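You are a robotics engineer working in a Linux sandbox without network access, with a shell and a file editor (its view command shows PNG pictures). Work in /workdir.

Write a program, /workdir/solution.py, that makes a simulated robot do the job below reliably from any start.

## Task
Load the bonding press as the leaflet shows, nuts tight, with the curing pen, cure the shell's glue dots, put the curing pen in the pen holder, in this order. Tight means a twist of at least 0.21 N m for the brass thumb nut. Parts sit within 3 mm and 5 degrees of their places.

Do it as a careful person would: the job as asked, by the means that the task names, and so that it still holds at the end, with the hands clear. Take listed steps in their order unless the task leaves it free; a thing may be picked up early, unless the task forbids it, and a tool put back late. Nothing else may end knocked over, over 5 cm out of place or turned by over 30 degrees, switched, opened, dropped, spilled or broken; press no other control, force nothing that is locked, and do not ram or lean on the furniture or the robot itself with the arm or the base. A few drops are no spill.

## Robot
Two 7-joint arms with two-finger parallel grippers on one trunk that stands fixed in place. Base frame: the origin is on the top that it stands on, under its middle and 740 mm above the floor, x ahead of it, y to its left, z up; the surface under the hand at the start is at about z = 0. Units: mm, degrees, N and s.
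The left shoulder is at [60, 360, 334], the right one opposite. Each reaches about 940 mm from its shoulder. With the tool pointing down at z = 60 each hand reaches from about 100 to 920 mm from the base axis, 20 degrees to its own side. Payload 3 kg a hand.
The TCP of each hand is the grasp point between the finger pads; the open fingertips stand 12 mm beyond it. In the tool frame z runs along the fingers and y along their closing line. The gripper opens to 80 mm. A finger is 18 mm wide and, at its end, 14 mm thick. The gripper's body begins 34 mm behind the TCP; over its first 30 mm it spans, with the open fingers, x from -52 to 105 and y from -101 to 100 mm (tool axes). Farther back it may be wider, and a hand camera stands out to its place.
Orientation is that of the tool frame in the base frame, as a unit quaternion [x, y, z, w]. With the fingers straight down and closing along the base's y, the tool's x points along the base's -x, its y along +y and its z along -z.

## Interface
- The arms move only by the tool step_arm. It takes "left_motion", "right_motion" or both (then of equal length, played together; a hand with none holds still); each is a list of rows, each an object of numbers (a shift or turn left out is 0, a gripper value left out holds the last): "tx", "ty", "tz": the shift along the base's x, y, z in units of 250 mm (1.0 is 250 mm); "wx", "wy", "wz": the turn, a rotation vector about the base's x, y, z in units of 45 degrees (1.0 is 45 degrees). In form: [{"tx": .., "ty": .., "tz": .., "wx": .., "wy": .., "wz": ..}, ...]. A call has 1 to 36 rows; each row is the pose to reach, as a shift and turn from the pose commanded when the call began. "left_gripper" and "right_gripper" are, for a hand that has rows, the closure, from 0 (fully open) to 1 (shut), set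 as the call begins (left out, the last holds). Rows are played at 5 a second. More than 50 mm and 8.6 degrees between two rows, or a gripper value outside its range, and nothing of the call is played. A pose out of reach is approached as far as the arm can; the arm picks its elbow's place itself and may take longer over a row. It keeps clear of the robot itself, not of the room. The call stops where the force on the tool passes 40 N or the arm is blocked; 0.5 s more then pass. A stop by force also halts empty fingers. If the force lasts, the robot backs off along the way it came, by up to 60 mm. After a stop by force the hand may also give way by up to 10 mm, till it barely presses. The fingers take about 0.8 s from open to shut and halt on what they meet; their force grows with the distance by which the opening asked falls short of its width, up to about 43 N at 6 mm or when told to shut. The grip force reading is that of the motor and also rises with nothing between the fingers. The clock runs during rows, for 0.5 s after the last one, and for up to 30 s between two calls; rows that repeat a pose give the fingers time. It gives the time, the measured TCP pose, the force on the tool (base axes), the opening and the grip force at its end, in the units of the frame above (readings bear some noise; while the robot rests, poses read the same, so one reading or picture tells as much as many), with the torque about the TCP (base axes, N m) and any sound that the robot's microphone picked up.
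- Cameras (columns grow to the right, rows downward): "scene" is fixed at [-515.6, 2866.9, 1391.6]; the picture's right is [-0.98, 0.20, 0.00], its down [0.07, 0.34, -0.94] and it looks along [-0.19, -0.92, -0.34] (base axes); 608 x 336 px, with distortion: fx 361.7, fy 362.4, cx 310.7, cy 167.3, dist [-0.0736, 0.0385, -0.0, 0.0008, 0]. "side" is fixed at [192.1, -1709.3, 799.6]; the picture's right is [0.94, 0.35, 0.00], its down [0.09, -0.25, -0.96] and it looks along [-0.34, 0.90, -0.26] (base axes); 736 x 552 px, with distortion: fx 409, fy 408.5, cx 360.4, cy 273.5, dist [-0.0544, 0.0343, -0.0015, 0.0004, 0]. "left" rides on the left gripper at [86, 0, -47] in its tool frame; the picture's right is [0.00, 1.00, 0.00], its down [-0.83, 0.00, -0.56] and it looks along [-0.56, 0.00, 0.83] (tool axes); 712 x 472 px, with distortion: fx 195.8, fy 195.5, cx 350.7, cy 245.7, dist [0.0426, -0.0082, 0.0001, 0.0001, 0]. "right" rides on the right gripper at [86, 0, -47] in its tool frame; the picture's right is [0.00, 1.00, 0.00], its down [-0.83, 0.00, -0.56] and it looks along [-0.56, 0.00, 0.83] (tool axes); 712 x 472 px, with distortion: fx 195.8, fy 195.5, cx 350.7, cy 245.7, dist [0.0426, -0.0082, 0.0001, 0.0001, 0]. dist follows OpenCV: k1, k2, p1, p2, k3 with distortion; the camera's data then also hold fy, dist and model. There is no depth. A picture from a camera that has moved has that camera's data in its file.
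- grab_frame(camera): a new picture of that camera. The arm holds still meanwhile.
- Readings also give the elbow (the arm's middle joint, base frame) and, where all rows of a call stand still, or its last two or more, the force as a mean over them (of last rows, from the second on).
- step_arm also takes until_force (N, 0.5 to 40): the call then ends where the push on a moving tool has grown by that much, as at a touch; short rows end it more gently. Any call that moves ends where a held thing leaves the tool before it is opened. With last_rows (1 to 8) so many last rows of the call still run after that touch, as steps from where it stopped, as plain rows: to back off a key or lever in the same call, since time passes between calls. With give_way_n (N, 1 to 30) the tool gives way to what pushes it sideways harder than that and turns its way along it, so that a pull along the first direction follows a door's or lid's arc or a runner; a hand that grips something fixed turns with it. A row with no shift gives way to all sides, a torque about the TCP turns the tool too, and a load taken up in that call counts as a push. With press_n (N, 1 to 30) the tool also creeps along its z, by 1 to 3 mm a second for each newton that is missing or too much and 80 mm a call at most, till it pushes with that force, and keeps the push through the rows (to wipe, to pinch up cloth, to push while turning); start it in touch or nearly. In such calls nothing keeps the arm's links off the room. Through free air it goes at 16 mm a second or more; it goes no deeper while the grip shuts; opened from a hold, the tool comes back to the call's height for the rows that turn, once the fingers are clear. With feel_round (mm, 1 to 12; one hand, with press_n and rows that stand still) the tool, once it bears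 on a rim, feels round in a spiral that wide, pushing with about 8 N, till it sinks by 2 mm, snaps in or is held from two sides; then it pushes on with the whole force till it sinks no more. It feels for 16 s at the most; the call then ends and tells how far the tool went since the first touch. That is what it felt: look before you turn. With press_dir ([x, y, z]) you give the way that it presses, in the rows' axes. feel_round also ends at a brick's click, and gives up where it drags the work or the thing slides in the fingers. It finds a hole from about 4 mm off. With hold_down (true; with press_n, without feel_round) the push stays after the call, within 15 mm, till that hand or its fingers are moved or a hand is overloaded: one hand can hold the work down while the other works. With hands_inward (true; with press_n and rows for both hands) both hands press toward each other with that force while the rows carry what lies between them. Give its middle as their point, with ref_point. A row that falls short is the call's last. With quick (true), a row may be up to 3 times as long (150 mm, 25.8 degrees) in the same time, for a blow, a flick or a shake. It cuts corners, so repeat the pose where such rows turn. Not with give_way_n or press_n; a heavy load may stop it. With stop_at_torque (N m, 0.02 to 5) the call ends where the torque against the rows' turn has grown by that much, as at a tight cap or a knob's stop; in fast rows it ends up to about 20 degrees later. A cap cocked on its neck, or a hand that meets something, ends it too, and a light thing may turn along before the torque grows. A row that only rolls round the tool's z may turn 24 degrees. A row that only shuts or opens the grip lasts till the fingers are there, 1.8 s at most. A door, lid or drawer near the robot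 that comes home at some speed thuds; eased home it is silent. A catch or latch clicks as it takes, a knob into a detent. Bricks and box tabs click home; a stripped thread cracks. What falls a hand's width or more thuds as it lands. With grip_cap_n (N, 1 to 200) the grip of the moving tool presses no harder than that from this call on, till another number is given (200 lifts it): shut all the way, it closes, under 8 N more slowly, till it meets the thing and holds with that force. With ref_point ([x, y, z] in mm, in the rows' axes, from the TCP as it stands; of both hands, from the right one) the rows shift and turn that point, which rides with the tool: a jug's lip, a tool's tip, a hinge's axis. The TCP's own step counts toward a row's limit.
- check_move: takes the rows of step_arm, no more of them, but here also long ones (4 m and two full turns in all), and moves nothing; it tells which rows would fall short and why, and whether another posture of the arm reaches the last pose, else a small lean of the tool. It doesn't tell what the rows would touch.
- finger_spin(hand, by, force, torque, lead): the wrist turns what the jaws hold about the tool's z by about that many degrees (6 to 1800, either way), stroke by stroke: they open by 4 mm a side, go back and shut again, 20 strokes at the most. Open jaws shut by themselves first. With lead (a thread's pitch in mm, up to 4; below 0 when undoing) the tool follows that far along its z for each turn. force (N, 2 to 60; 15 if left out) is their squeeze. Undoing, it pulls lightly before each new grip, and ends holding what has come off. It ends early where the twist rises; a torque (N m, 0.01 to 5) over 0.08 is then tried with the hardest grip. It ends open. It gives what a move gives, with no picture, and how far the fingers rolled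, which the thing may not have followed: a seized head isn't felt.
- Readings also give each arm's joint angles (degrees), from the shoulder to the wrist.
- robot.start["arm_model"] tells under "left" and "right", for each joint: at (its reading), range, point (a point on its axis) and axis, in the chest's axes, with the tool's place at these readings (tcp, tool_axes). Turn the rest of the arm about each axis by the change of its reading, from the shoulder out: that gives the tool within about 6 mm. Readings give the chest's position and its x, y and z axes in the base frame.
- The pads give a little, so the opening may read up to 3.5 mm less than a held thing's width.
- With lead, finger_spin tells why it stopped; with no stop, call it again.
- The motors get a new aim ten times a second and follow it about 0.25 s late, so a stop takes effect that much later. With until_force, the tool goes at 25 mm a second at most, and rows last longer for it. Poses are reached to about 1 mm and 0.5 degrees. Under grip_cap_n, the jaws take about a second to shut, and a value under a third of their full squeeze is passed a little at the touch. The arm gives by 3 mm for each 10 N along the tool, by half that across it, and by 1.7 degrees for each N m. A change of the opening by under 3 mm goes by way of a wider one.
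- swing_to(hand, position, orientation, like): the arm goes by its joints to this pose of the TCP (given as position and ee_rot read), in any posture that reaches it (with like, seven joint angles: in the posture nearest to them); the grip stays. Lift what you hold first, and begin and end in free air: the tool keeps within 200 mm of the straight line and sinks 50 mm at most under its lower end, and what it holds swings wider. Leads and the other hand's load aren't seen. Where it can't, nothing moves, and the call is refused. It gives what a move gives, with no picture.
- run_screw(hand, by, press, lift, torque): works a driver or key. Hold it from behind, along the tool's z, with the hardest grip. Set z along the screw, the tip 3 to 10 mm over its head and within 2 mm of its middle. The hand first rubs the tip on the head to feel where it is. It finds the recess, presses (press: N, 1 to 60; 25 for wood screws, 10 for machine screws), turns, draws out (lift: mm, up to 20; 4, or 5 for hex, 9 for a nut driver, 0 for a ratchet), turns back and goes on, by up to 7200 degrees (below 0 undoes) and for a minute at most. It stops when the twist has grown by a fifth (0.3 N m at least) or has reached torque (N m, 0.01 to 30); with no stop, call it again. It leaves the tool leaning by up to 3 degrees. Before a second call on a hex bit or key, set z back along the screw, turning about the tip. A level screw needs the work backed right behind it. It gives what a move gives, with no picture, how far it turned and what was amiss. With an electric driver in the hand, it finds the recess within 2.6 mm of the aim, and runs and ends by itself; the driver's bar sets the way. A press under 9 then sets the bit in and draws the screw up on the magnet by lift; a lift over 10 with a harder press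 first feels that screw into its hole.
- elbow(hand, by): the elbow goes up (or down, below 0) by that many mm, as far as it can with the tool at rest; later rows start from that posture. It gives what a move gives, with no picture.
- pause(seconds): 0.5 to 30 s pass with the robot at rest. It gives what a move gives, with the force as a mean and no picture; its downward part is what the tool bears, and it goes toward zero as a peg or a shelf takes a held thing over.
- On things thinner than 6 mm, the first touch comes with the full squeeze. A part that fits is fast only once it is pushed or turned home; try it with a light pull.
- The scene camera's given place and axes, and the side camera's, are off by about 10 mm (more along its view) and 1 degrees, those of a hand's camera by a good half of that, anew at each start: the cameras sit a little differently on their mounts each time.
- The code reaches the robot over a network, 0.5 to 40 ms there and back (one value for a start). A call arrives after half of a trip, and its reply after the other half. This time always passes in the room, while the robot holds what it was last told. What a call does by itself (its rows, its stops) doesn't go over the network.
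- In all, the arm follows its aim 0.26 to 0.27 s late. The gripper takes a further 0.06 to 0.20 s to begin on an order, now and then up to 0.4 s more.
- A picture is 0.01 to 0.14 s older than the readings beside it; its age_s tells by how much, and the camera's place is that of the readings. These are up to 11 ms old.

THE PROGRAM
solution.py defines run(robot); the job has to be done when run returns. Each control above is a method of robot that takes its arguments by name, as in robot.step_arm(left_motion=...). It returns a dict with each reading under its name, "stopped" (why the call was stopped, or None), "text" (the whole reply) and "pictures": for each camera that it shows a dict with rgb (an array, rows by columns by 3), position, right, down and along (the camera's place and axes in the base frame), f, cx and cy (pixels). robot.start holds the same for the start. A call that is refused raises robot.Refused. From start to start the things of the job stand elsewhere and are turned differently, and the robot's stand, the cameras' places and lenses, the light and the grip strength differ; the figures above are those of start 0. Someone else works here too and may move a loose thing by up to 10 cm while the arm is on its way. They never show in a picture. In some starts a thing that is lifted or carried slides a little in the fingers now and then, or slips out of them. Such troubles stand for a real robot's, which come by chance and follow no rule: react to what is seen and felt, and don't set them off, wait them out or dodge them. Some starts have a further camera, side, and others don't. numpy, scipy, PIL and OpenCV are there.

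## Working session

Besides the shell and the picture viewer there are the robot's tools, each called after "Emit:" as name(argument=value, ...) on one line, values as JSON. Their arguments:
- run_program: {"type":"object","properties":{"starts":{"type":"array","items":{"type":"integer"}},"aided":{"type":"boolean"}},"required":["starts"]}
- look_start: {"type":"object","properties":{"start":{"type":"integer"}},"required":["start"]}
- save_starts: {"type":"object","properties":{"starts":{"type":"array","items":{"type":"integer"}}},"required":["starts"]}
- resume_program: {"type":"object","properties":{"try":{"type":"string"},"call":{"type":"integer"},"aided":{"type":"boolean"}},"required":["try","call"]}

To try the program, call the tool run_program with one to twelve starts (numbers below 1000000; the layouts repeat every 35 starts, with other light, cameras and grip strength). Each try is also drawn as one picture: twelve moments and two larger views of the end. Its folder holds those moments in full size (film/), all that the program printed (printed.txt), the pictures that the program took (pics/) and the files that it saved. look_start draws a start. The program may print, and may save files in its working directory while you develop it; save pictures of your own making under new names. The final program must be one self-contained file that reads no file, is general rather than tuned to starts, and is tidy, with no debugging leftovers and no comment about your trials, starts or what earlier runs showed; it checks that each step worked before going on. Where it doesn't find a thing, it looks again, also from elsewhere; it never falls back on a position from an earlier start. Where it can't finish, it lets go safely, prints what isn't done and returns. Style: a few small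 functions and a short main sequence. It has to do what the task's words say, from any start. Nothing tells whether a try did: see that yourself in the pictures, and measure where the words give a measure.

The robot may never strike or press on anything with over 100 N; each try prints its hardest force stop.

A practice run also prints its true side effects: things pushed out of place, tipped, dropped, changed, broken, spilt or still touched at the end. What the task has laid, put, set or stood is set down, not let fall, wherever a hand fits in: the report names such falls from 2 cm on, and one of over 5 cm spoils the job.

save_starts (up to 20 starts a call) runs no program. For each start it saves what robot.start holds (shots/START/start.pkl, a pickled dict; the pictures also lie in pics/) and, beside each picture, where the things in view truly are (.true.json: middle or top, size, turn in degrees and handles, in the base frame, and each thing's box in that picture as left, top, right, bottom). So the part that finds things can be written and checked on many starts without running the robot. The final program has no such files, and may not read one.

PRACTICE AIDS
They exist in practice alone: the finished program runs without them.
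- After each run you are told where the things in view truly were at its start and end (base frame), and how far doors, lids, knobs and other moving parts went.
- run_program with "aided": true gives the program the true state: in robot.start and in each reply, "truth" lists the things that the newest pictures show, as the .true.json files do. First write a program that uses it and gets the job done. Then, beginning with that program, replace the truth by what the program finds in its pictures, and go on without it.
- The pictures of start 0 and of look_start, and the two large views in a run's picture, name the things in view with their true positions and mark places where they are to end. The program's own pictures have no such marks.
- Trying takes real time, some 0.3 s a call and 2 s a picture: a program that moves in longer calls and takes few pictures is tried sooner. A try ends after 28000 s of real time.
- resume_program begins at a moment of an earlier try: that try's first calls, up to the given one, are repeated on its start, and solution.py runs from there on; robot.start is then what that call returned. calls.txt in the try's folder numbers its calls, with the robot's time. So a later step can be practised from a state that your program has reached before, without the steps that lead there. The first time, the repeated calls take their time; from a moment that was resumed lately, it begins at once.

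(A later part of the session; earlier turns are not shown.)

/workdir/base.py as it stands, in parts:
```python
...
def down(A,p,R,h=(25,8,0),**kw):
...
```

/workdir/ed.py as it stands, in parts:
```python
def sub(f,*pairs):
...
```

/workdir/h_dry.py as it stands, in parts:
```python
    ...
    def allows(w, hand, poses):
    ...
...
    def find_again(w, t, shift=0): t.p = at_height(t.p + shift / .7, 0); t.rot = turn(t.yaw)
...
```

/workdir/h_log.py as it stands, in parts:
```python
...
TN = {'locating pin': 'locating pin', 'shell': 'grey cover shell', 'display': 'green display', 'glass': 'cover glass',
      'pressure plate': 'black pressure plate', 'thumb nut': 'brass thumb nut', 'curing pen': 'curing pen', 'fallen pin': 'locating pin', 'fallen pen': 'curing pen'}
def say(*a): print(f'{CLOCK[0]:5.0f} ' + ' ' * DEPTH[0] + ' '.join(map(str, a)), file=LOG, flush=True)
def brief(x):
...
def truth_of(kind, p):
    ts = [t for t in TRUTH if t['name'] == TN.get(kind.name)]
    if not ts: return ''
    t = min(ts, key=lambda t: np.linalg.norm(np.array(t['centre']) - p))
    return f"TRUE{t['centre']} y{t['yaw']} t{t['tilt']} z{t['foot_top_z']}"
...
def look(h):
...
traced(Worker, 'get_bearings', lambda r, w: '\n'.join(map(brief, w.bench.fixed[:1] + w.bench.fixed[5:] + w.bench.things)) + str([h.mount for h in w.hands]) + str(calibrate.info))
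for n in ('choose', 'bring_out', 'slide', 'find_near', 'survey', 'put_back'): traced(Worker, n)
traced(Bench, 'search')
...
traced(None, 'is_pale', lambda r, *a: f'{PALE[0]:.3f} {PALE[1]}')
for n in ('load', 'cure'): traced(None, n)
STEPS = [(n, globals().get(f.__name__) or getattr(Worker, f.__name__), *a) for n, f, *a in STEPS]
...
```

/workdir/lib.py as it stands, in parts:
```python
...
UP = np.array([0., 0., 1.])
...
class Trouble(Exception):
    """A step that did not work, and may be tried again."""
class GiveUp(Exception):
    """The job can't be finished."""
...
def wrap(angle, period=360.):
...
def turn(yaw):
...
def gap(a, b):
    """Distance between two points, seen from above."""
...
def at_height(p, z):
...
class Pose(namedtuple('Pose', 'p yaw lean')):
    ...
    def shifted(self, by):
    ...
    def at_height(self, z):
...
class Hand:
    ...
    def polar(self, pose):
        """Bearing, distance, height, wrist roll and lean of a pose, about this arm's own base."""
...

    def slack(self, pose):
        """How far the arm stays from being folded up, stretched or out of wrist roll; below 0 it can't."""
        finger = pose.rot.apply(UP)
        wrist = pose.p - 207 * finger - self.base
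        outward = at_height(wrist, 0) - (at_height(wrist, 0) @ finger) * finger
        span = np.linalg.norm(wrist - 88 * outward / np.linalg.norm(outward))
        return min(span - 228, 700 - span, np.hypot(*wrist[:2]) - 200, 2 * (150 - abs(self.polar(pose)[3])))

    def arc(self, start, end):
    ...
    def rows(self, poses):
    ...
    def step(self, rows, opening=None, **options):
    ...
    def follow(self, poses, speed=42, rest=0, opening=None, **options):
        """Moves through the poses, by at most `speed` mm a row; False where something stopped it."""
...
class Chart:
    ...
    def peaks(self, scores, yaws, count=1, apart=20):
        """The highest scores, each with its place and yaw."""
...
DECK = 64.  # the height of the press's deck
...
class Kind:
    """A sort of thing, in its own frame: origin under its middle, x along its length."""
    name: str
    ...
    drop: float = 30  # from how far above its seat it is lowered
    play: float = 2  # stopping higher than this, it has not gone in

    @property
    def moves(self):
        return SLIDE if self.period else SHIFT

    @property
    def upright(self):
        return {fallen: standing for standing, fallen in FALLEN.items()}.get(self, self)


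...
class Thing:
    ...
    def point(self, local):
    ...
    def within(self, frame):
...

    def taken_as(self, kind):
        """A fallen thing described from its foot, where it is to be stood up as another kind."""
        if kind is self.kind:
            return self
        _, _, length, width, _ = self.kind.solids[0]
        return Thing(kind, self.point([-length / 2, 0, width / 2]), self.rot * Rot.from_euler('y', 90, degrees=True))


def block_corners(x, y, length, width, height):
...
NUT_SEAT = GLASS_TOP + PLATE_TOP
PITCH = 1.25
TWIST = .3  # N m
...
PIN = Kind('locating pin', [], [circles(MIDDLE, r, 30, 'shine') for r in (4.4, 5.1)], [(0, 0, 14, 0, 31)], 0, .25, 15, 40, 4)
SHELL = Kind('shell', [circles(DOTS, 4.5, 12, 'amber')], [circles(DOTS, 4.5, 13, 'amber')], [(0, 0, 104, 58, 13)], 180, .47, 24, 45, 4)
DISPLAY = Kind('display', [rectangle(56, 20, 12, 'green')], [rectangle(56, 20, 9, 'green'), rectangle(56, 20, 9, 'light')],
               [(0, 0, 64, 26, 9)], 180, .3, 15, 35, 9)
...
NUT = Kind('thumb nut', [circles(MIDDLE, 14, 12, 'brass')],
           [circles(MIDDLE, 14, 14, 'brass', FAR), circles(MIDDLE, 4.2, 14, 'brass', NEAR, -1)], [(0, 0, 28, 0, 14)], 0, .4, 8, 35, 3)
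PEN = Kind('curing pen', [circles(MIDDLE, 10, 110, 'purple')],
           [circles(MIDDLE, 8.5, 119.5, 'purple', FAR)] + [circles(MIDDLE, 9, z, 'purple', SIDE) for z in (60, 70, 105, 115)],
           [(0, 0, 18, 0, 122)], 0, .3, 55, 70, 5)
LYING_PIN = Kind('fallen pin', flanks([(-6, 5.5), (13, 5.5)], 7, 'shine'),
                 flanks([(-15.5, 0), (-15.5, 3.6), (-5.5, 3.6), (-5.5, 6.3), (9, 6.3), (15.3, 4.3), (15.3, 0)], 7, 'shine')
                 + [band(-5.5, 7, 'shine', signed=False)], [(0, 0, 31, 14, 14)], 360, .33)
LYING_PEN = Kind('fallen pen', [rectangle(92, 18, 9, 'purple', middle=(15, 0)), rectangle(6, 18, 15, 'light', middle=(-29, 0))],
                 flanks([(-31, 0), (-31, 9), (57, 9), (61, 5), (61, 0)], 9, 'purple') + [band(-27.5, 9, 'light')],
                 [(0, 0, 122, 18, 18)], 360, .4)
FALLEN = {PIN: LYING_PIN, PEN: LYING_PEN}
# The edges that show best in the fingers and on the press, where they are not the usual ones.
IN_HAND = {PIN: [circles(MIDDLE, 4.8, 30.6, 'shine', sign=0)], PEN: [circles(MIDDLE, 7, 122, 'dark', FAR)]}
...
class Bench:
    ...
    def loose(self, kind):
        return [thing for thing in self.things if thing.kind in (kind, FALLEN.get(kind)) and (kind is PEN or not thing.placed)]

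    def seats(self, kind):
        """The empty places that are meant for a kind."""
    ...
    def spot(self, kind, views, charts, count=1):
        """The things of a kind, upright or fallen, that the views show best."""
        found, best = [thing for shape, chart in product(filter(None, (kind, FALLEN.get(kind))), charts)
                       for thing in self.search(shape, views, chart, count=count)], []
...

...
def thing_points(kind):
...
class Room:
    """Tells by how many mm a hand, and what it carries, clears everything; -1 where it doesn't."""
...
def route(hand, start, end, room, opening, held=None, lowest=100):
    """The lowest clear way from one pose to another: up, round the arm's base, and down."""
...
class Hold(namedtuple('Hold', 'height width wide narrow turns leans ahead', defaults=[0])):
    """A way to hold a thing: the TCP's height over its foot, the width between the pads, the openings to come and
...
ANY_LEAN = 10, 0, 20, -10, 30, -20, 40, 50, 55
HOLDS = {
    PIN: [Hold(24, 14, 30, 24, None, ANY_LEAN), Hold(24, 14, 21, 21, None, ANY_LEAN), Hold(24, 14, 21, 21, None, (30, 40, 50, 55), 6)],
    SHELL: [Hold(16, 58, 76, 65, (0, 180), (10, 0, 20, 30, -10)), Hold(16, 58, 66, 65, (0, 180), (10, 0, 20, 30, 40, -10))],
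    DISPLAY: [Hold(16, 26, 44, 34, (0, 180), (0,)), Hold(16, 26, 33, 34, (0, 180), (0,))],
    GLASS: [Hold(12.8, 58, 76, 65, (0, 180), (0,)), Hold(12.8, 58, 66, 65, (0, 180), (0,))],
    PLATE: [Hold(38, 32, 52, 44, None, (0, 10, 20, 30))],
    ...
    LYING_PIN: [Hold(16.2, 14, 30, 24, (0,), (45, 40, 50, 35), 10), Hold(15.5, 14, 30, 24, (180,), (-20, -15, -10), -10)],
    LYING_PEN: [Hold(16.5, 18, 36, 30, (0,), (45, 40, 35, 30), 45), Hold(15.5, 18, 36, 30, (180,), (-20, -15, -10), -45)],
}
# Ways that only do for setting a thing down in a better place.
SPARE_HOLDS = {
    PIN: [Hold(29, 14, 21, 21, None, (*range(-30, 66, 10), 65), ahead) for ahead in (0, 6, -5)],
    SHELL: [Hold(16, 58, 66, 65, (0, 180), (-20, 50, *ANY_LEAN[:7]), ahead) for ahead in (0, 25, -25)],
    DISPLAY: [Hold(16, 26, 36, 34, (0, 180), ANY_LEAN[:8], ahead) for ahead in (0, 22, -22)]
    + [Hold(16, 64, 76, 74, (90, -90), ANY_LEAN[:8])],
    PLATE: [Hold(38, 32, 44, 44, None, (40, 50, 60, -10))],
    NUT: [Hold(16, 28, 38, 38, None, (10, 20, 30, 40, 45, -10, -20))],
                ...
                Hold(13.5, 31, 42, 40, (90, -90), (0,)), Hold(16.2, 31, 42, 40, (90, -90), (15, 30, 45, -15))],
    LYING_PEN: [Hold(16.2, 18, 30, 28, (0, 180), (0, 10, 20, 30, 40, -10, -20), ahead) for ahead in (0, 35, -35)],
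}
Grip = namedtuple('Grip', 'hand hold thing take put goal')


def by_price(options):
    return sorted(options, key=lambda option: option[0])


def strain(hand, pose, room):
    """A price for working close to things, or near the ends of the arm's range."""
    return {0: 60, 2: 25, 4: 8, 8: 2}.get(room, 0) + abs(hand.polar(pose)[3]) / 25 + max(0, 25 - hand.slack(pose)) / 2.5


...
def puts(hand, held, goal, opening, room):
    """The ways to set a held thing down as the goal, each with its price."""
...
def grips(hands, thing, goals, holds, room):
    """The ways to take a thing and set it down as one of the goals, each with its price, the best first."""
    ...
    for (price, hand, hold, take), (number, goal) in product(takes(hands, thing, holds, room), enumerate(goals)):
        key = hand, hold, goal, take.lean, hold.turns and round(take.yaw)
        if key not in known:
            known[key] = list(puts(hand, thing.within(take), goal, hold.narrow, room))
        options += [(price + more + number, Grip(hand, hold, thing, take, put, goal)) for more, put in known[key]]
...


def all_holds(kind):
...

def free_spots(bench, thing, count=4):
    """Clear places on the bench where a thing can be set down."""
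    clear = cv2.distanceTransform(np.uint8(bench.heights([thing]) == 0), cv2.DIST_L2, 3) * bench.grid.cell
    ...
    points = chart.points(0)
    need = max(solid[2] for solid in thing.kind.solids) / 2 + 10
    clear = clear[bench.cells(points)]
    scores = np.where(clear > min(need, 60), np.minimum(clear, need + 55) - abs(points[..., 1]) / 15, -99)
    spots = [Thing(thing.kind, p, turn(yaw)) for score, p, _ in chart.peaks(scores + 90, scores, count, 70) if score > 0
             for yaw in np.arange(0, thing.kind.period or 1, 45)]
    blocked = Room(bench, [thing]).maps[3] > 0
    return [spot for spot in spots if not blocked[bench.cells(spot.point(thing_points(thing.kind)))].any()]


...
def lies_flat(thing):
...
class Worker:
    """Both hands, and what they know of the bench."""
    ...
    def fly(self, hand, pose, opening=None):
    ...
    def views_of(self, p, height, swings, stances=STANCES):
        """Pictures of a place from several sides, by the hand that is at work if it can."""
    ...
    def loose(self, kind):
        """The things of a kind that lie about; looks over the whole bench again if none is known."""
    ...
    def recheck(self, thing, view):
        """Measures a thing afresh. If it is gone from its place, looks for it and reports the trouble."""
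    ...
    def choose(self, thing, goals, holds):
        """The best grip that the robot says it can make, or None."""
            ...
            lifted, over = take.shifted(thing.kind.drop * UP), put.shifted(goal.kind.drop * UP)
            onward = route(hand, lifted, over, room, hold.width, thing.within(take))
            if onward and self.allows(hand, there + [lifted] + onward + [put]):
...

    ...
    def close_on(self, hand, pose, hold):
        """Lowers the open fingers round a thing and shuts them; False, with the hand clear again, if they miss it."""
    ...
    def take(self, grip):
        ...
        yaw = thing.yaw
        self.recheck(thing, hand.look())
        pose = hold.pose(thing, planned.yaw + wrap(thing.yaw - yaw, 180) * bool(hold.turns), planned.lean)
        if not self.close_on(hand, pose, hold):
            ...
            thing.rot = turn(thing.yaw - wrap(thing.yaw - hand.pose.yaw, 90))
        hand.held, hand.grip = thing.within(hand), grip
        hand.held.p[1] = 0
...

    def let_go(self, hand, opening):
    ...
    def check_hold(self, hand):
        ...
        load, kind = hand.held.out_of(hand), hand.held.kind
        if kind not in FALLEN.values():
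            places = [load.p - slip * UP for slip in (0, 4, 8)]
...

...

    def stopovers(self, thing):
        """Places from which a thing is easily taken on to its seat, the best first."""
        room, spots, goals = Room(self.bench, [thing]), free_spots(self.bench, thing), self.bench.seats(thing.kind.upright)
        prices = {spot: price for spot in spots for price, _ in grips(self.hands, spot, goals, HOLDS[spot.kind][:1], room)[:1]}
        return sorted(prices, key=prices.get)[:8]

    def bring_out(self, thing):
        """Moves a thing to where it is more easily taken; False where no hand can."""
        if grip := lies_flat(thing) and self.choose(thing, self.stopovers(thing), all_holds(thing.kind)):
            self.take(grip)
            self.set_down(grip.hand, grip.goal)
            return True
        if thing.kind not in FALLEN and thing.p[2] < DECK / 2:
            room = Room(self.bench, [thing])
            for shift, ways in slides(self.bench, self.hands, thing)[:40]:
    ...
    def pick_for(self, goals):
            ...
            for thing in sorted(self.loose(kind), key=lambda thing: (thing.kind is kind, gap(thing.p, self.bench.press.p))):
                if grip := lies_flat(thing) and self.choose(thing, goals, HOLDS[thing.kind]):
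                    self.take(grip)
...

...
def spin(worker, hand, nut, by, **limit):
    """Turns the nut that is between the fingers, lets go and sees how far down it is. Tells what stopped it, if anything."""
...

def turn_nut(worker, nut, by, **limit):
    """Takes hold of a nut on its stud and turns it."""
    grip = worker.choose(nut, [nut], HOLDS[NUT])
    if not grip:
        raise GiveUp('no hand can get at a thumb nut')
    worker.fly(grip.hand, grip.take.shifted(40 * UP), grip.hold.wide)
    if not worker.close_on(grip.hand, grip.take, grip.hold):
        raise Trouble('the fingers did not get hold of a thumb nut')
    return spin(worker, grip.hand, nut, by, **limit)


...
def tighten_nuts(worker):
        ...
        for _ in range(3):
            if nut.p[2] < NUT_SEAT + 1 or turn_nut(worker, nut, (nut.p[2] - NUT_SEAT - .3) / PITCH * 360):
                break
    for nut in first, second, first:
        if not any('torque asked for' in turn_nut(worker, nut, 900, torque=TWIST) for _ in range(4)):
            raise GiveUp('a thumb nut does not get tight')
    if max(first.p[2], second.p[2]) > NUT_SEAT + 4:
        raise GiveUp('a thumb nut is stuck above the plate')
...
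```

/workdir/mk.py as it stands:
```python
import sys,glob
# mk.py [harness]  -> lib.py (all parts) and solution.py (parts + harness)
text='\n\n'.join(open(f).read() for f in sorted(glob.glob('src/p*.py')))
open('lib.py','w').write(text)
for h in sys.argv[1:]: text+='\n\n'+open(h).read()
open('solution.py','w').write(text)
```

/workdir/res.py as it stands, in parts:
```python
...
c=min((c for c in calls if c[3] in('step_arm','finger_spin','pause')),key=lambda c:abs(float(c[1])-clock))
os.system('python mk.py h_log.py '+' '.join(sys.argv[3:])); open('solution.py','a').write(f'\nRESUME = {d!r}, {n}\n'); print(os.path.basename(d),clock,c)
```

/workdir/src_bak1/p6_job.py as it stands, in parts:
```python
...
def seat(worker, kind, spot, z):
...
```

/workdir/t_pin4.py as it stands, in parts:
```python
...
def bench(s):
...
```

View /workdir/v/a.png

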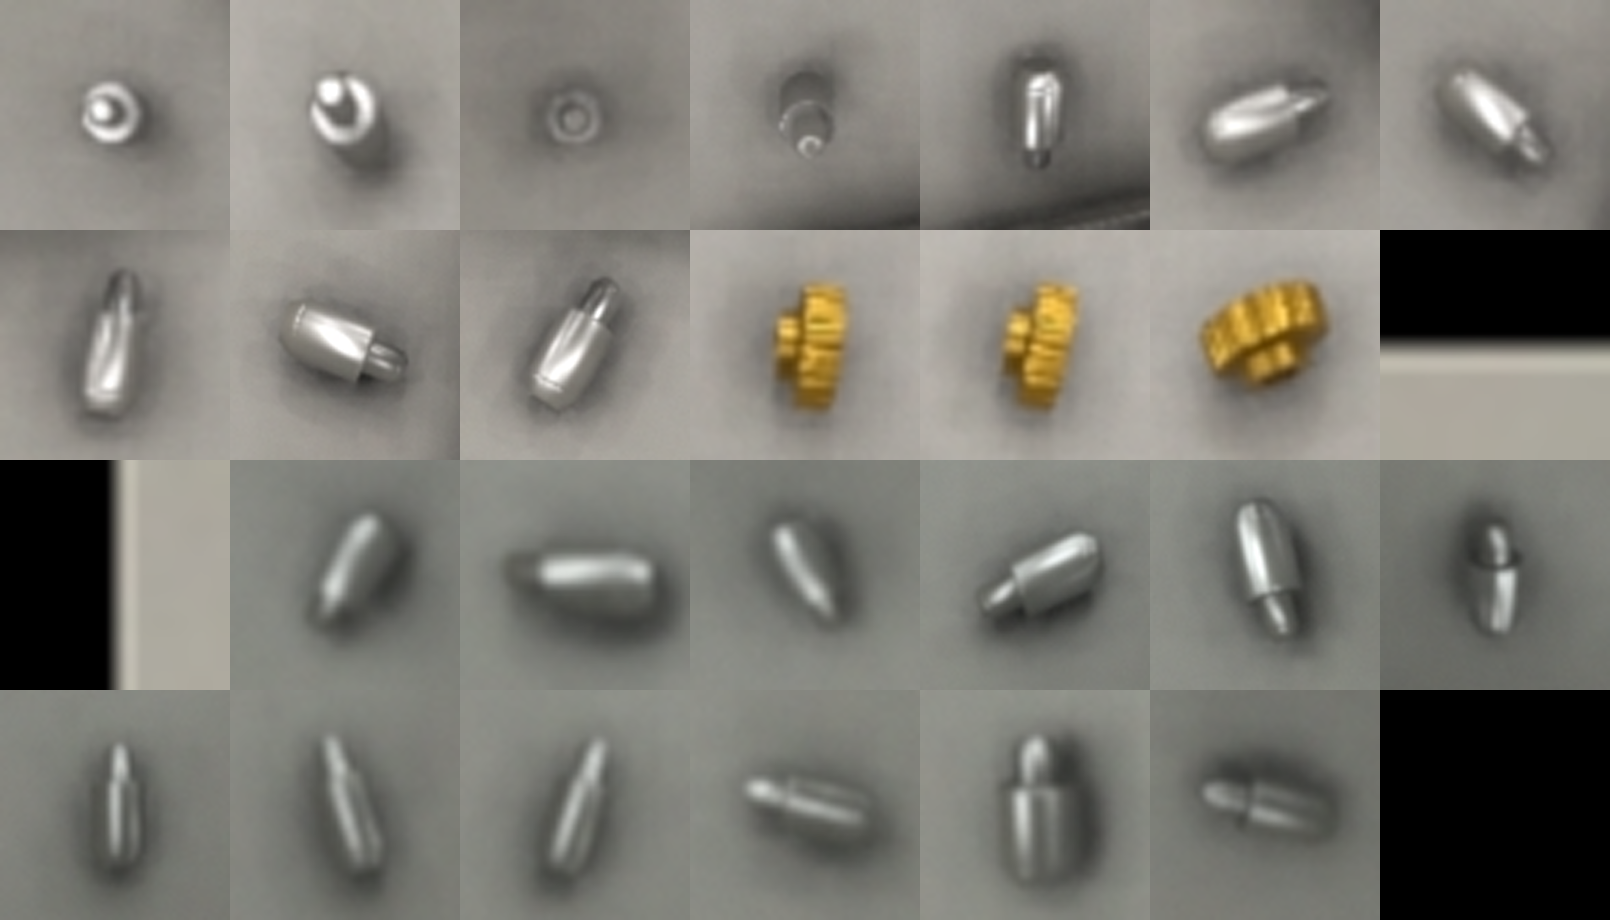

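```bash
cd /workdir; python - <<'E'
from ed import sub
sub('p3',
("""    play: float = 2  # stopping higher than this, it has not gone in
""","""    play: float = 2  # stopping higher than this, it has not gone in
    then: 'Kind' = None  # what a fallen thing becomes when it is rolled over, its +x end upward
    roll: float = 90  # how far it is rolled; it settles the rest of the quarter turn by itself
"""),
("""        return {fallen: standing for standing, fallen in FALLEN.items()}.get(self, self)
""","""        return self.then.upright if self.then else self

    @property
    def is_ready(self):
        \"\"\"Whether one grip can take it to its seat.\"\"\"
        return not self.then or self.then is self.upright and self.roll == 90
"""),
("""    def taken_as(self, kind):
        \"\"\"A fallen thing described from its foot, where it is to be stood up as another kind.\"\"\"
        if kind is self.kind:
            return self
        _, _, length, width, _ = self.kind.solids[0]
        return Thing(kind, self.point([-length / 2, 0, width / 2]), self.rot * Rot.from_euler('y', 90, degrees=True))
""","""    def held_in(self, pose):
        \"\"\"The thing in the tool frame, with its x axis as near to the hand's yaw as its symmetry allows.\"\"\"
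        yaw = pose.yaw - wrap(pose.yaw - self.yaw, self.kind.period or 1e-9)
        return Thing(self.kind, self.p, turn(yaw)).within(pose)

    def taken_as(self, kind):
        \"\"\"A fallen thing described from the foot that it has once it is rolled over into another kind.\"\"\"
        if kind is self.kind:
            return self
        rot, points = self.rot * Rot.from_euler('y', self.kind.roll, degrees=True), self.point(block_corners(*self.kind.solids[0]))
        middle, up = points.mean(0), rot.apply(UP)
        return Thing(kind, middle - up * max((middle - points) @ up), rot)
"""),
("[(0, 0, 31, 14, 14)], 360, .33)","[(0, 0, 31, 14, 14)], 360, .33, then=PIN)"),
("""                 [(0, 0, 122, 18, 18)], 360, .4)
FALLEN = {PIN: LYING_PIN, PEN: LYING_PEN}
""","""                 [(0, 0, 122, 18, 18)], 360, .4, then=PEN)
UPTURNED_PIN = Kind('upturned pin', [], [], PIN.solids, 0, .3, then=LYING_PIN, roll=70)
NUT_ON_RIM = Kind('nut on its rim', [], [], [(0, 0, 14, 28, 28)], 360, .4, then=NUT, roll=70)
UPTURNED_NUT = Kind('upturned nut', [], [], NUT.solids, 0, .4, then=NUT_ON_RIM, roll=78)
DISPLAY_ON_END = Kind('display on its end', [], [], [(0, 0, 9, 26, 64)], 360, then=DISPLAY, roll=82)
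UPTURNED_DISPLAY = Kind('upturned display', [], [], DISPLAY.solids, 180, .3, then=DISPLAY_ON_END)
SHELL_ON_END = Kind('shell on its end', [], [], [(0, 0, 13, 58, 104)], 360, then=SHELL, roll=85)
UPTURNED_SHELL = Kind('upturned shell', [], [], SHELL.solids, 180, .3, then=SHELL_ON_END)
FALLEN = {PIN: [LYING_PIN, UPTURNED_PIN], PEN: [LYING_PEN], NUT: [NUT_ON_RIM, UPTURNED_NUT],
          DISPLAY: [UPTURNED_DISPLAY], SHELL: [UPTURNED_SHELL]}
"""),
("if thing.kind in (kind, FALLEN.get(kind)) and","if thing.kind.upright is kind and"),
("product(filter(None, (kind, FALLEN.get(kind))), charts)","product([kind, *[k for k in FALLEN.get(kind, []) if k.edges]], charts)"),
)
sub('p4',
("""    PIN: [Hold(24, 14, 30, 24, None, ANY_LEAN), Hold(24, 14, 21, 21, None, ANY_LEAN), Hold(24, 14, 21, 21, None, (30, 40, 50, 55), 6)],""",
 """    PIN: [Hold(24, 14, 30, 24, None, ANY_LEAN), Hold(24, 14, 21, 21, None, ANY_LEAN), Hold(24, 14, 21, 21, None, ANY_LEAN, 6)],"""),
("""Hold(15.5, 18, 36, 30, (180,), (-20, -15, -10), -45)],
""","""Hold(15.5, 18, 36, 30, (180,), (-20, -15, -10), -45)],
    UPTURNED_PIN: [Hold(20, 14, 30, 24, None, (50, 45), 7)],
    UPTURNED_NUT: [Hold(16.2, 28, 42, 38, None, (52, 50), 5)],
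    NUT_ON_RIM: [Hold(19, 28, 42, 38, (0,), (50, 45, 55), 8)],
    UPTURNED_DISPLAY: [Hold(16.2, 26, 42, 36, (0, 180), (50, 46), 23)],
    DISPLAY_ON_END: [Hold(54, 26, 42, 34, (0,), (60, 56, 65), 10)],
    UPTURNED_SHELL: [Hold(16.2, 58, 76, 68, (0, 180), (45, 40, 50, 35), 38)],
    SHELL_ON_END: [Hold(90, 58, 76, 66, (0,), (62, 58, 70), 9.5)],
"""),
("""for ahead in (0, 35, -35)],
}
""","""for ahead in (0, 35, -35)],
    NUT_ON_RIM: [Hold(21, 28, 40, 38, (0, 180), ANY_LEAN, ahead) for ahead in (0, 6)],
    DISPLAY_ON_END: [Hold(58, 26, 42, 36, (0, 180), ANY_LEAN)],
    SHELL_ON_END: [Hold(98, 58, 76, 68, (0, 180), ANY_LEAN)],
}
SPARE_HOLDS |= {kind: HOLDS[kind.upright] + SPARE_HOLDS[kind.upright]
                for kind in (UPTURNED_PIN, UPTURNED_NUT, UPTURNED_DISPLAY, UPTURNED_SHELL)}
"""),
("""    \"\"\"A price for working close to things, or near the ends of the arm's range.\"\"\"
    return {0: 60, 2: 25, 4: 8, 8: 2}.get(room, 0) + abs(hand.polar(pose)[3]) / 25 + max(0, 25 - hand.slack(pose)) / 2.5
""","""    \"\"\"A price for working close to things, near the ends of the arm's range, or with the upper arm upright, where it jerks.\"\"\"
    wrist = hand.wrist(pose)
    upright = abs(np.hypot(np.hypot(*wrist[:2]) - 82.5, wrist[2] - 316) - 393)
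    return ({0: 60, 2: 25, 4: 8, 8: 2}.get(room, 0) + abs(hand.polar(pose)[3]) / 25 + max(0, 25 - hand.slack(pose)) / 2.5
            + max(0, 30 - upright) / 3)
"""),
("take.lean, hold.turns and round(take.yaw)","take.lean, thing.kind.period and round(take.yaw)"),
("puts(hand, thing.within(take), goal","puts(hand, thing.held_in(take), goal"),
("""def free_spots(bench, thing, count=4):
    \"\"\"Clear places on the bench where a thing can be set down.\"\"\"""","""def turned_about(kind, p):
    return [Thing(kind, p, turn(yaw)) for yaw in np.arange(0, kind.period or 1, 45)]


def free_spots(bench, thing, kind):
    \"\"\"Clear places on the bench where a thing can be set down as a kind.\"\"\""""),
("need = max(solid[2] for solid in thing.kind.solids) / 2 + 10","need = max(kind.solids[0][2], thing.kind.solids[0][2]) / 2 + 10"),
("""    spots = [Thing(thing.kind, p, turn(yaw)) for score, p, _ in chart.peaks(scores + 90, scores, count, 70) if score > 0
             for yaw in np.arange(0, thing.kind.period or 1, 45)]
""","""    spots = [spot for score, p, _ in chart.peaks(scores + 90, scores, 4, 70) if score > 0 for spot in turned_about(kind, p)]
"""),
("spot.point(thing_points(thing.kind))","spot.point(thing_points(kind))"),
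)
sub('p1',
("""    def slack(self, pose):
        \"\"\"How far the arm stays from being folded up, stretched or out of wrist roll; below 0 it can't.\"\"\"
        finger = pose.rot.apply(UP)
        wrist = pose.p - 207 * finger - self.base
        outward = at_height(wrist, 0) - (at_height(wrist, 0) @ finger) * finger
        span = np.linalg.norm(wrist - 88 * outward / np.linalg.norm(outward))
        return min(span - 228, 700 - span, np.hypot(*wrist[:2]) - 200, 2 * (150 - abs(self.polar(pose)[3])))
""","""    def wrist(self, pose):
        \"\"\"About where the forearm ends, from the shoulder.\"\"\"
        finger = pose.rot.apply(UP)
        back = pose.p - 207 * finger - self.base
        outward = at_height(back, 0) - (at_height(back, 0) @ finger) * finger
        return back - 88 * outward / np.linalg.norm(outward)

    def slack(self, pose):
        \"\"\"How far the arm stays from being folded up, stretched or out of wrist roll; below 0 it can't.\"\"\"
        span = np.linalg.norm(self.wrist(pose))
        return min(span - 228, 700 - span, gap(pose.p - 207 * pose.rot.apply(UP), self.base) - 200, 2 * (150 - abs(self.polar(pose)[3])))
"""))
sub('p5',
("onward = route(hand, lifted, over, room, hold.width, thing.within(take))","onward = route(hand, lifted, over, room, hold.width, thing.held_in(take))"),
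("""        self.recheck(thing, hand.look())
        pose = hold""","""        if thing.kind.edges:
            self.recheck(thing, hand.look())
        pose = hold"""),
("hand.held, hand.grip = thing.within(hand), grip","hand.held, hand.grip = thing.held_in(hand.pose), grip"),
("if kind not in FALLEN.values():","if not kind.then:"),
("""    def stopovers(self, thing):
        \"\"\"Places from which a thing is easily taken on to its seat, the best first.\"\"\"
        room, spots, goals = Room(self.bench, [thing]), free_spots(self.bench, thing), self.bench.seats(thing.kind.upright)
        prices = {spot: price for spot in spots for price, _ in grips(self.hands, spot, goals, HOLDS[spot.kind][:1], room)[:1]}
        return sorted(prices, key=prices.get)[:8]

    def bring_out(self, thing):
        \"\"\"Moves a thing to where it is more easily taken; False where no hand can.\"\"\"
        if grip := lies_flat(thing) and self.choose(thing, self.stopovers(thing), all_holds(thing.kind)):
            self.take(grip)
            self.set_down(grip.hand, grip.goal)
            return True
        if thing.kind not in FALLEN and thing.p[2] < DECK / 2:
""","""    def stopovers(self, thing, kind):
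        \"\"\"Places where a thing can be set down as a kind and easily be taken on from, the best first.\"\"\"
        room, prices = Room(self.bench, [thing]), {}
        for spot in free_spots(self.bench, thing, kind):
            goals = self.bench.seats(kind.upright) if kind.is_ready else turned_about(kind.then, spot.p)
            prices |= {spot: price for price, _ in grips(self.hands, spot, goals, HOLDS[kind][:1], room)[:1]}
        return sorted(prices, key=prices.get)[:8]

    def move_aside(self, thing, kind, holds):
        \"\"\"Sets a thing down on a stopover, as its own kind or rolled over into the next; False where no hand can.\"\"\"
        if not (grip := lies_flat(thing) and self.choose(thing, self.stopovers(thing, kind), holds)):
            return False
        self.take(grip)
        self.set_down(grip.hand, grip.goal)
        if kind is not thing.kind and kind.edges:
            self.find_again(grip.goal)
        return True

    def bring_out(self, thing):
        \"\"\"Rolls a fallen thing over, or moves a thing to where it is more easily taken; False where no hand can.\"\"\"
        kind = thing.kind
        if not kind.is_ready and self.move_aside(thing, kind.then, HOLDS[kind]) or self.move_aside(thing, kind, all_holds(kind)):
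            return True
        if kind.solids[0][4] < 20 and thing.p[2] < DECK / 2:  # nothing that would topple, and nothing on the press
"""),
("if grip := lies_flat(thing) and self.choose(thing, goals, HOLDS[thing.kind]):","if grip := thing.kind.is_ready and lies_flat(thing) and self.choose(thing, goals, HOLDS[thing.kind]):"),
)
sub('p6',
("""def turn_nut(worker, nut, by, **limit):
    \"\"\"Takes hold of a nut on its stud and turns it.\"\"\"
    grip = worker.choose(nut, [nut], HOLDS[NUT])
    if not grip:
        raise GiveUp('no hand can get at a thumb nut')
    worker.fly(grip.hand, grip.take.shifted(40 * UP), grip.hold.wide)
    if not worker.close_on(grip.hand, grip.take, grip.hold):
        raise Trouble('the fingers did not get hold of a thumb nut')
    return spin(worker, grip.hand, nut, by, **limit)
""","""def grip_nut(worker, nut):
    \"\"\"Takes hold of a nut on its stud.\"\"\"
    grip = worker.choose(nut, [nut], HOLDS[NUT])
    if not grip:
        raise GiveUp('no hand can get at a thumb nut')
    worker.fly(grip.hand, grip.take.shifted(40 * UP), grip.hold.wide)
    if not worker.close_on(grip.hand, grip.take.at_height(max(grip.take.p[2], NUT_SEAT + 15.5)), grip.hold):
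        raise Trouble('the fingers did not get hold of a thumb nut')
    return grip.hand


def is_tight(worker, nut):
    \"\"\"Turns a nut on slowly with the hardest grip, and tells whether it stands up to the twist.\"\"\"
    hand = grip_nut(worker, nut)
    hand.step([{}] * 3)
    borne = hand.reply[hand.name + '_torque'][2]
    hand.step(hand.rows([hand.pose._replace(yaw=hand.pose.yaw - 2.5 * k) for k in range(1, 29)]), stop_at_torque=max(TWIST - borne, .1))
    tight = 'torque' in (hand.stopped or '')
    worker.let_go(hand, HOLDS[NUT][0].narrow)
    return tight
"""),
("""            if nut.p[2] < NUT_SEAT + 1 or turn_nut(worker, nut, (nut.p[2] - NUT_SEAT - .3) / PITCH * 360):
                break
    for nut in first, second, first:
        if not any('torque asked for' in turn_nut(worker, nut, 900, torque=TWIST) for _ in range(4)):
            raise GiveUp('a thumb nut does not get tight')
""","""            if nut.p[2] < NUT_SEAT + .6 or spin(worker, grip_nut(worker, nut), nut, (nut.p[2] - NUT_SEAT) / PITCH * 360):
                break
    for _ in range(5):
        for nut in first, second:
            spin(worker, grip_nut(worker, nut), nut, 720, torque=TWIST)
        if is_tight(worker, first) and is_tight(worker, second):
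            break
    else:
        raise GiveUp('a thumb nut does not get tight')
"""),
("TWIST","TWIST"))
sub('h_log.py',("TN.get(kind.name)","TN.get(kind.upright.name)"),("for n in ('load', 'cure')","for n in ('load', 'cure', 'is_tight')"),("'bring_out', 'slide'","'bring_out', 'move_aside', 'slide'"))
E
cat ed.py; grep -h "PROBE" -B1 runs/039_start38/log.txt | grep STOP | head -3;  grep -h "STOP" runs/039_start38/log.txt | sed -n '30,32p'; cat h_dry.py h_multi.py
```

```text
def sub(f,*pairs):
    import glob
    f=glob.glob(f'/workdir/src/{f}*')[0] if len(f)==2 else f
    s=open(f).read()
    for a,b in pairs:
        assert a in s,(f,a); s=s.replace(a,b)
    open(f,'w').write(s)
 1426 STOP l (274.8,-128.3,114.9 y-111 l0) F [1.8, -0.4, -0.2] 2 : the torque grew by the amount asked 
 1436 STOP l (274.8,-128.2,114.1 y-111 l-0) F [0.2, 0.2, -0.3] 2 : the torque grew by the amount asked 
 1442 STOP l (275.1,-127.5,114.0 y-123 l0) F [0.7, 0.0, -0.7] 6 : the torque grew by the amount asked 
 1502 STOP l (274.1,-129.0,114.1 y-125 l-0) F [1.0, -0.9, 0.9] 7 : the torque grew by the amount asked 
 1513 STOP l (274.7,-128.6,114.8 y-125 l0) F [-0.3, -1.2, 0.4] 7 : the torque grew by the amount asked 
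 1524 STOP l (275.1,-128.0,114.5 y-126 l-0) F [-1.2, -0.4, 0.4] 7 : the torque grew by the amount asked 
# ---- dry planning after the survey
def state(w):
    b = w.bench; f = lambda t: (t.kind.name, t.p, t.rot.as_quat(), t.score, t.placed)
    return dict(fixed=[f(t) for t in b.fixed], things=[f(t) for t in b.things], low=cv2.imencode('.png', np.uint8(b.low))[1], pen=f(b.pen_home), model=w.robot.start['arm_model'], chest=w.robot.start['chest position'], start={k: v for k, v in w.robot.start.items() if k != 'pictures'})
CHECKS = []
def dry(w):
    pickle.dump(state(w), open('state.pkl', 'wb')); prepare(w); plan_all(w)
NOTES = []
def prepare(w):
    for h in w.hands:
        if not h.parked: w.park(h)
    nop = lambda *a, **k: True
    Hand.follow = Hand.step = Hand.settle = Hand.look = Worker.fly = Worker.recheck = nop
    def allows(w, hand, poses):
        poses = poses if len(poses) <= 36 else [poses[int(k)] for k in np.linspace(0, len(poses) - 1, 36)]
        try: text = w.robot.check_move(**{hand.name + '_motion': hand.rows(poses)})['text']
        except w.robot.Refused as e: text = 'REFUSED ' + str(e)
        ok = 'every row is in reach' in text
        CHECKS.append((hand.name, hand.joints, [tuple(p) for p in poses], text))
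        return ok
    Worker.allows = allows
    def take(w, g): w.bench.things.remove(g.thing); g.hand.held = g.thing.within(g.take); g.hand.grip = g
    def set_down(w, h, goal): w.bench.things.append(goal); h.held = None
    def find_again(w, t, shift=0): t.p = at_height(t.p + shift / .7, 0); t.rot = turn(t.yaw)
    Worker.take, Worker.set_down, Worker.find_again = take, set_down, find_again
    _bo = Worker.bring_out
    def bo(w, t):
        p = t.p; r = _bo(w, t); NOTES.append(('no:' if not r else 'slide:' if t in w.bench.things else 'out:') + t.kind.name.split()[-1] + (str(round(gap(p, t.p))) if r and t in w.bench.things else '')); return r
    Worker.bring_out = bo
def plan_all(w):
    b = w.bench; notes = NOTES; notes.clear(); CHECKS.clear(); t0 = time.process_time()
    for t in b.things:
        ts = [x for P in PICS for x in P[5] if x['name'] == TN[t.kind.name]]
        if ts:
            x = min(ts, key=lambda x: gap(x['centre'], t.p))
            if gap(x['centre'], t.p) > 3 or (x['tilt'] > 45) != (t.kind in FALLEN.values()): notes.append(f"WRONG {brief(t)} {x['centre']} t{x['tilt']}")
            elif t.kind in FALLEN.values(): notes.append('lying')
    for kind in PIN, SHELL, DISPLAY, GLASS, PLATE, NUT:
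        while seats := b.seats(kind):
            try:
                g = w.pick_for(seats); w.set_down(g.hand, g.goal)
                m = Room(b, [g.goal])(g.take, g.hold.wide)
                if m < 2: notes.append(f'tight:{kind.name.split()[-1]}')
            except (GiveUp, Trouble, AttributeError) as e:
                if b.loose(kind):
                    t = min(b.loose(kind), key=lambda thing: (thing.kind is kind, gap(thing.p, b.press.p))); b.things.remove(t); notes.append('FAIL ' + brief(t))
                else: notes.append('MISSING ' + kind.name)
                b.things.append(seats[0])
    for nut in b.placed(NUT):
        if not w.choose(nut, [nut], HOLDS[NUT]): notes.append('FAIL turn')
    for dot in DOTS:
        if not w.views_of(b.press.point([*dot, SHELL_RIM]), 125, (0,), STRAIGHT_DOWN): notes.append('FAIL dot view')
    spots = [Thing(PEN, b.press.point([*dot, NUT_SEAT + 10]), turn(0)) for dot in DOTS]
    spots.sort(key=lambda spot: -abs(spot.p[1]) + spot.p[0])
    try:
        h = w.pick_for(spots[:1]).hand
        for s in spots + b.seats(PEN):
            if not w.aim(h, s): notes.append('FAIL pen aim')
    except GiveUp: notes.append('FAIL pen')
    for h in w.hands: h.held = None
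    print(getattr(w, 'tag', ''), *notes, len(CHECKS), f'{time.process_time() - t0:.0f}s', flush=True); say(*notes)
    pickle.dump(CHECKS, open(f"checks{getattr(w, 'tag', '')}.pkl", 'wb'))
STEPS[1:] = [('dry', dry)]

import json
def multi(w):
    prepare(w); K = {k.name: k for k in globals().values() if isinstance(k, Kind)}
    mk = lambda f: Thing(K[f[0]], f[1], Rot.from_quat(f[2]), f[3], placed=f[4])
    import os
    for s in json.load(open('/workdir/states/todo.json')):
        try: os.mkdir(f'/workdir/states/lock{s}')
        except FileExistsError: continue
        S = pickle.load(open(f'/workdir/states/{s}.pkl', 'rb')); say('LAYOUT', s)
        b = w.bench = Bench(mk(S['fixed'][0]), w.hands); b.fixed = [mk(f) for f in S['fixed']]; b.things = [mk(f) for f in S['things']]
        b.low = np.float32(cv2.imdecode(S['low'], 0)); b.pen_home = mk(S['pen']); w.tag = s
        plan_all(w)
def up(w):
    for h in w.hands: h.follow([h.pose.at_height(380)])
STEPS[:] = [('up', up), ('multi', multi)]
```

```bash
cd /workdir; cat > h_flip.py <<'E'

SHOTS = []
def true_of(w, kind, p):
    ts = [t for t in TRUTH if t['name'] == TN[kind.upright.name]]
    return min(ts, key=lambda t: gap(t['centre'], p))
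def shoot(w, thing, label):
    vs = w.views_of(thing.p, 270, (0, 60, -60)); t = true_of(w, thing.kind, thing.p); c = at_height(t['centre'], 0)
    thing.p = c if thing.kind.upright in (PIN, NUT) or 'end' not in thing.kind.name else thing.p
    say('SHOT', label, brief(thing), t['centre'], t['yaw'], t['tilt'], t['foot_top_z'])
    cs = w.views_of(c, 150, (40, -40)); os = w.views_of(c, 110, (40, -40), ((0, .6), (10, .25), (0, 1.), (25, -.2)))
    f = lambda t: (t.kind.name, t.p, t.rot.as_quat(), t.score, t.placed)
    SHOTS.append((label, t, [v.number for v in vs], [v.number for v in cs], [v.number for v in os], [f(x) for x in w.bench.fixed], [f(x) for x in w.bench.things if x is not thing], cv2.imencode('.png', np.uint8(w.bench.low))[1]))
    pickle.dump(SHOTS, open('shots.pkl', 'wb'))
    return t
def roll(w, thing, kind, label, flip=0):
    new = Thing(kind, thing.p, turn(thing.yaw + flip)); w.bench.things.remove(thing); w.bench.things.append(new)
    for _ in range(3):
        if w.move_aside(new, kind.then, HOLDS[kind]): break
        if not w.move_aside(new, kind, all_holds(kind)): raise Trouble('no roll')
        new = w.bench.things[-1]
    else: raise Trouble('no roll')
    out = w.bench.things[-1]
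    if label: shoot(w, out, label)
    return out
def flips(w):
    Worker.find_again = Worker.recheck = lambda *a: None
    STAND = Kind('stand', [], [], LYING_PIN.solids, 360, then=UPTURNED_PIN, roll=77)
    HOLDS[STAND] = [Hold(16.2, 14, 30, 24, (0,), (50, 52), 5)]; SPARE_HOLDS[STAND] = SPARE_HOLDS[LYING_PIN]
    def near(kind): return min(w.bench.loose(kind), key=lambda t: gap(t.p, (400, 0)) + 1000 * (t.kind is not kind))
    def pin():
        t = near(PIN); shoot(w, t, 'PIN'); t = roll(w, t, UPTURNED_PIN, 'LYING_PIN'); t = roll(w, t, STAND, 'UPTURNED_PIN'); roll(w, t, UPTURNED_PIN, 'LYING_PIN')
    def nut():
        t = near(NUT); shoot(w, t, 'NUT'); t = roll(w, t, UPTURNED_NUT, 'NUT_ON_RIM')
        if true_of(w, NUT, t.p)['tilt'] < 135: t = roll(w, t, NUT_ON_RIM, 'UPTURNED_NUT')
        t = roll(w, t, UPTURNED_NUT, 'NUT_ON_RIM')
        if true_of(w, NUT, t.p)['tilt'] > 45: roll(w, t, NUT_ON_RIM, 'NUT')
    def flat(kind, up):
        t = near(kind)
        for label in 'UPTURNED', 'AGAIN':
            t = roll(w, t, up, 'END' if label == 'UPTURNED' else None); t = roll(w, t, up.then, label + '_' + kind.name.upper())
    for f, *a in (pin,), (nut,), (flat, DISPLAY, UPTURNED_DISPLAY), (flat, SHELL, UPTURNED_SHELL):
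        try: f(*a)
        except (Trouble, GiveUp) as e:
            print('flip failed', f.__name__, e)
            for h in w.hands:
                if h.held: h.follow([h.pose.at_height(0)], speed=5, until_force=3); w.let_go(h, 70)
STEPS[1:] = [('flips', flips)]
E
python mk.py h_log.py h_flip.py; python -c "import solution" ; rm -f log.txt
```

```text
(no output)
```

Emit:
run_program(starts=[46,47,48,49], aided=true)

```text
start 46: the program ran to its end; ended at 702 s after 425 calls; force stops 0; side effects: none; picture: runs/040_start46/film.png
truly, at the start (base frame, mm): locating pin middle [351.0, 243.0, 16.0], turned -45.0 degrees; locating pin middle [356.0, 107.0, 16.0], turned 109.0 degrees; grey cover shell middle [392.0, -188.0, 7.0], turned 154.0 degrees; green display middle [342.0, 344.0, 5.0], turned -108.0 degrees; cover glass middle [436.0, 228.0, 12.0], turned -72.0 degrees; black pressure plate middle [182.0, -371.0, 23.0], turned -76.0 degrees; brass thumb nut middle [260.0, -231.0, 7.0], turned 136.0 degrees; brass thumb nut middle [158.0, -161.0, 7.0], turned -55.0 degrees; curing pen middle [340.0, -370.0, 67.0], turned -90.0 degrees; pen holder top [340.0, -370.0, 6.0], turned -90.0 degrees; leaflet middle [603.0, -2.0, 133.0], turned -90.0 degrees
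truly, at the end (base frame, mm): locating pin middle [351.0, 243.0, 16.0], turned -45.0 degrees; grey cover shell middle [392.0, -188.0, 7.0], turned 154.0 degrees; green display middle [520.0, 360.0, 5.0], turned -90.0 degrees; cover glass middle [436.0, 228.0, 12.0], turned -72.0 degrees; black pressure plate middle [182.0, -371.0, 23.0], turned -76.0 degrees; brass thumb nut middle [429.0, 40.0, 7.0], turned -135.0 degrees; brass thumb nut middle [158.0, -161.0, 7.0], turned -55.0 degrees; curing pen middle [340.0, -370.0, 67.0], turned -90.0 degrees; pen holder top [340.0, -370.0, 6.0], turned -90.0 degrees; green valve middle [335.0, -1070.0, 24.0], turned -90.0 degrees; throttle plate middle [240.0, -1070.0, 6.0], turned -90.0 degrees
flip failed pin no roll
flip failed nut no roll
flip failed flat no roll
flip failed flat the fingers did not get hold of the upturned shell

start 47: the program ran to its end; ended at 907 s after 599 calls; force stops 0; side effects: none; picture: runs/040_start47/film.png
truly, at the start (base frame, mm): locating pin middle [478.0, 369.0, 16.0], turned 22.0 degrees; locating pin middle [257.0, 491.0, 16.0], turned -51.0 degrees; locating pin middle [359.0, 63.0, 16.0], turned 5.0 degrees; locating pin middle [263.0, 536.0, 16.0], turned -173.0 degrees; grey cover shell middle [335.0, 268.0, 7.0], turned -63.0 degrees; green display middle [405.0, 557.0, 5.0], turned 116.0 degrees; cover glass middle [341.0, 414.0, 2.0], turned -79.0 degrees; black pressure plate middle [191.0, -136.0, 23.0], turned 124.0 degrees; brass thumb nut middle [141.0, 19.0, 7.0], turned 59.0 degrees; brass thumb nut middle [349.0, -42.0, 7.0], turned 176.0 degrees; curing pen middle [340.0, -220.0, 67.0], turned -90.0 degrees; pen holder top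 [340.0, -220.0, 6.0], turned -90.0 degrees; leaflet middle [547.0, 129.0, 133.0], turned -90.0 degrees
truly, at the end (base frame, mm): locating pin middle [257.0, 491.0, 16.0], turned -51.0 degrees; locating pin middle [283.0, -86.0, 7.0], turned 90.0 degrees; locating pin middle [263.0, 536.0, 16.0], turned -173.0 degrees; grey cover shell middle [335.0, 268.0, 7.0], turned -63.0 degrees; green display middle [248.0, -24.0, 5.0], turned -44.0 degrees; cover glass middle [341.0, 414.0, 2.0], turned -79.0 degrees; black pressure plate middle [191.0, -136.0, 23.0], turned 124.0 degrees; brass thumb nut middle [141.0, 19.0, 7.0], turned 59.0 degrees; brass thumb nut middle [370.0, -74.0, 7.0], turned 165.0 degrees; curing pen middle [340.0, -220.0, 67.0], turned -90.0 degrees; pen holder top [340.0, -220.0, 6.0], turned -90.0 degrees; green valve middle [335.0, -920.0, 24.0], turned -90.0 degrees; blue valve middle [335.0, -975.0, 24.0], turned -90.0 degrees; throttle plate middle [240.0, -920.0, 6.0], turned -90.0 degrees; throttle plate middle [240.0, -975.0, 6.0], turned -90.0 degrees; yellow valve middle [335.0, -1030.0, 24.0], turned -90.0 degrees
flip failed flat the fingers did not get hold of the upturned display
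flip failed flat no roll

start 48: the program ran to its end; ended at 788 s after 481 calls; force stops 0; side effects: none; picture: runs/040_start48/film.png
truly, at the start (base frame, mm): grey cover shell middle [446.0, 8.0, 7.0], turned 96.0 degrees; green display middle [543.0, 305.0, 5.0], turned -76.0 degrees; cover glass middle [352.0, 220.0, 2.0], turned -78.0 degrees; black pressure plate middle [242.0, -290.0, 23.0], turned -10.0 degrees; brass thumb nut middle [444.0, -184.0, 7.0], turned -148.0 degrees; curing pen middle [390.0, -420.0, 67.0], turned -90.0 degrees; pen holder top [390.0, -420.0, 6.0], turned -90.0 degrees; leaflet middle [637.0, -23.0, 133.0], turned -88.0 degrees
truly, at the end (base frame, mm): 
flip failed nut no roll
flip failed flat the display on its end slipped out of the fingers
 up, 'END' if label == 'UPTURNED' else None); t = roll(w, t, up.then, label + '_' + kind.name.upper())
  File "solution.py", line 1718, in roll
    if label: shoot(w, out, label)
              ~~~~~^^^^^^^^^^^^^^^
  File "solution.py", line 1702, in shoot
    vs = w.views_of(thing.p, 270, (0, 60, -60)); t = true_of(w, thing.kind, thing.p); c = at_height(t['centre'], 0)
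                                                     ~~~~~~~^^^^^^^^^^^^^^^^^^^^^^^^
  File "solution.py", line 1700, in true_of
    return min(ts, key=lambda t: gap(t['centre'], p))
ValueError: min() iterable argument is empty

start 49: the program ran to its end; ended at 898 s after 603 calls; force stops 0; side effects: none; picture: runs/040_start49/film.png
truly, at the start (base frame, mm): locating pin middle [417.0, 117.0, 16.0], turned 18.0 degrees; locating pin middle [460.0, 133.0, 16.0], turned -57.0 degrees; grey cover shell middle [375.0, 345.0, 7.0], turned -2.0 degrees; green display middle [444.0, 17.0, 5.0], turned 61.0 degrees; cover glass middle [362.0, 260.0, 2.0], turned -105.0 degrees; black pressure plate middle [293.0, -261.0, 23.0], turned 151.0 degrees; brass thumb nut middle [490.0, -164.0, 7.0], turned -10.0 degrees; brass thumb nut middle [460.0, -312.0, 7.0], turned -50.0 degrees; curing pen middle [390.0, -420.0, 67.0], turned -90.0 degrees; pen holder top [390.0, -420.0, 6.0], turned -90.0 degrees; leaflet middle [643.0, -80.0, 133.0], turned -92.0 degrees
truly, at the end (base frame, mm): 
flip failed nut no roll
                                                  ~~~~^^^^^^^^^^^^^^^^^^^^^^^^^^^^^^^^^^^^^^^^^^^^^^^^
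  File "solution.py", line 1718, in roll
    if label: shoot(w, out, label)
              ~~~~~^^^^^^^^^^^^^^^
  File "solution.py", line 1702, in shoot
    vs = w.views_of(thing.p, 270, (0, 60, -60)); t = true_of(w, thing.kind, thing.p); c = at_height(t['centre'], 0)
                                                     ~~~~~~~^^^^^^^^^^^^^^^^^^^^^^^^
  File "solution.py", line 1700, in true_of
    return min(ts, key=lambda t: gap(t['centre'], p))
ValueError: min() iterable argument is empty
```

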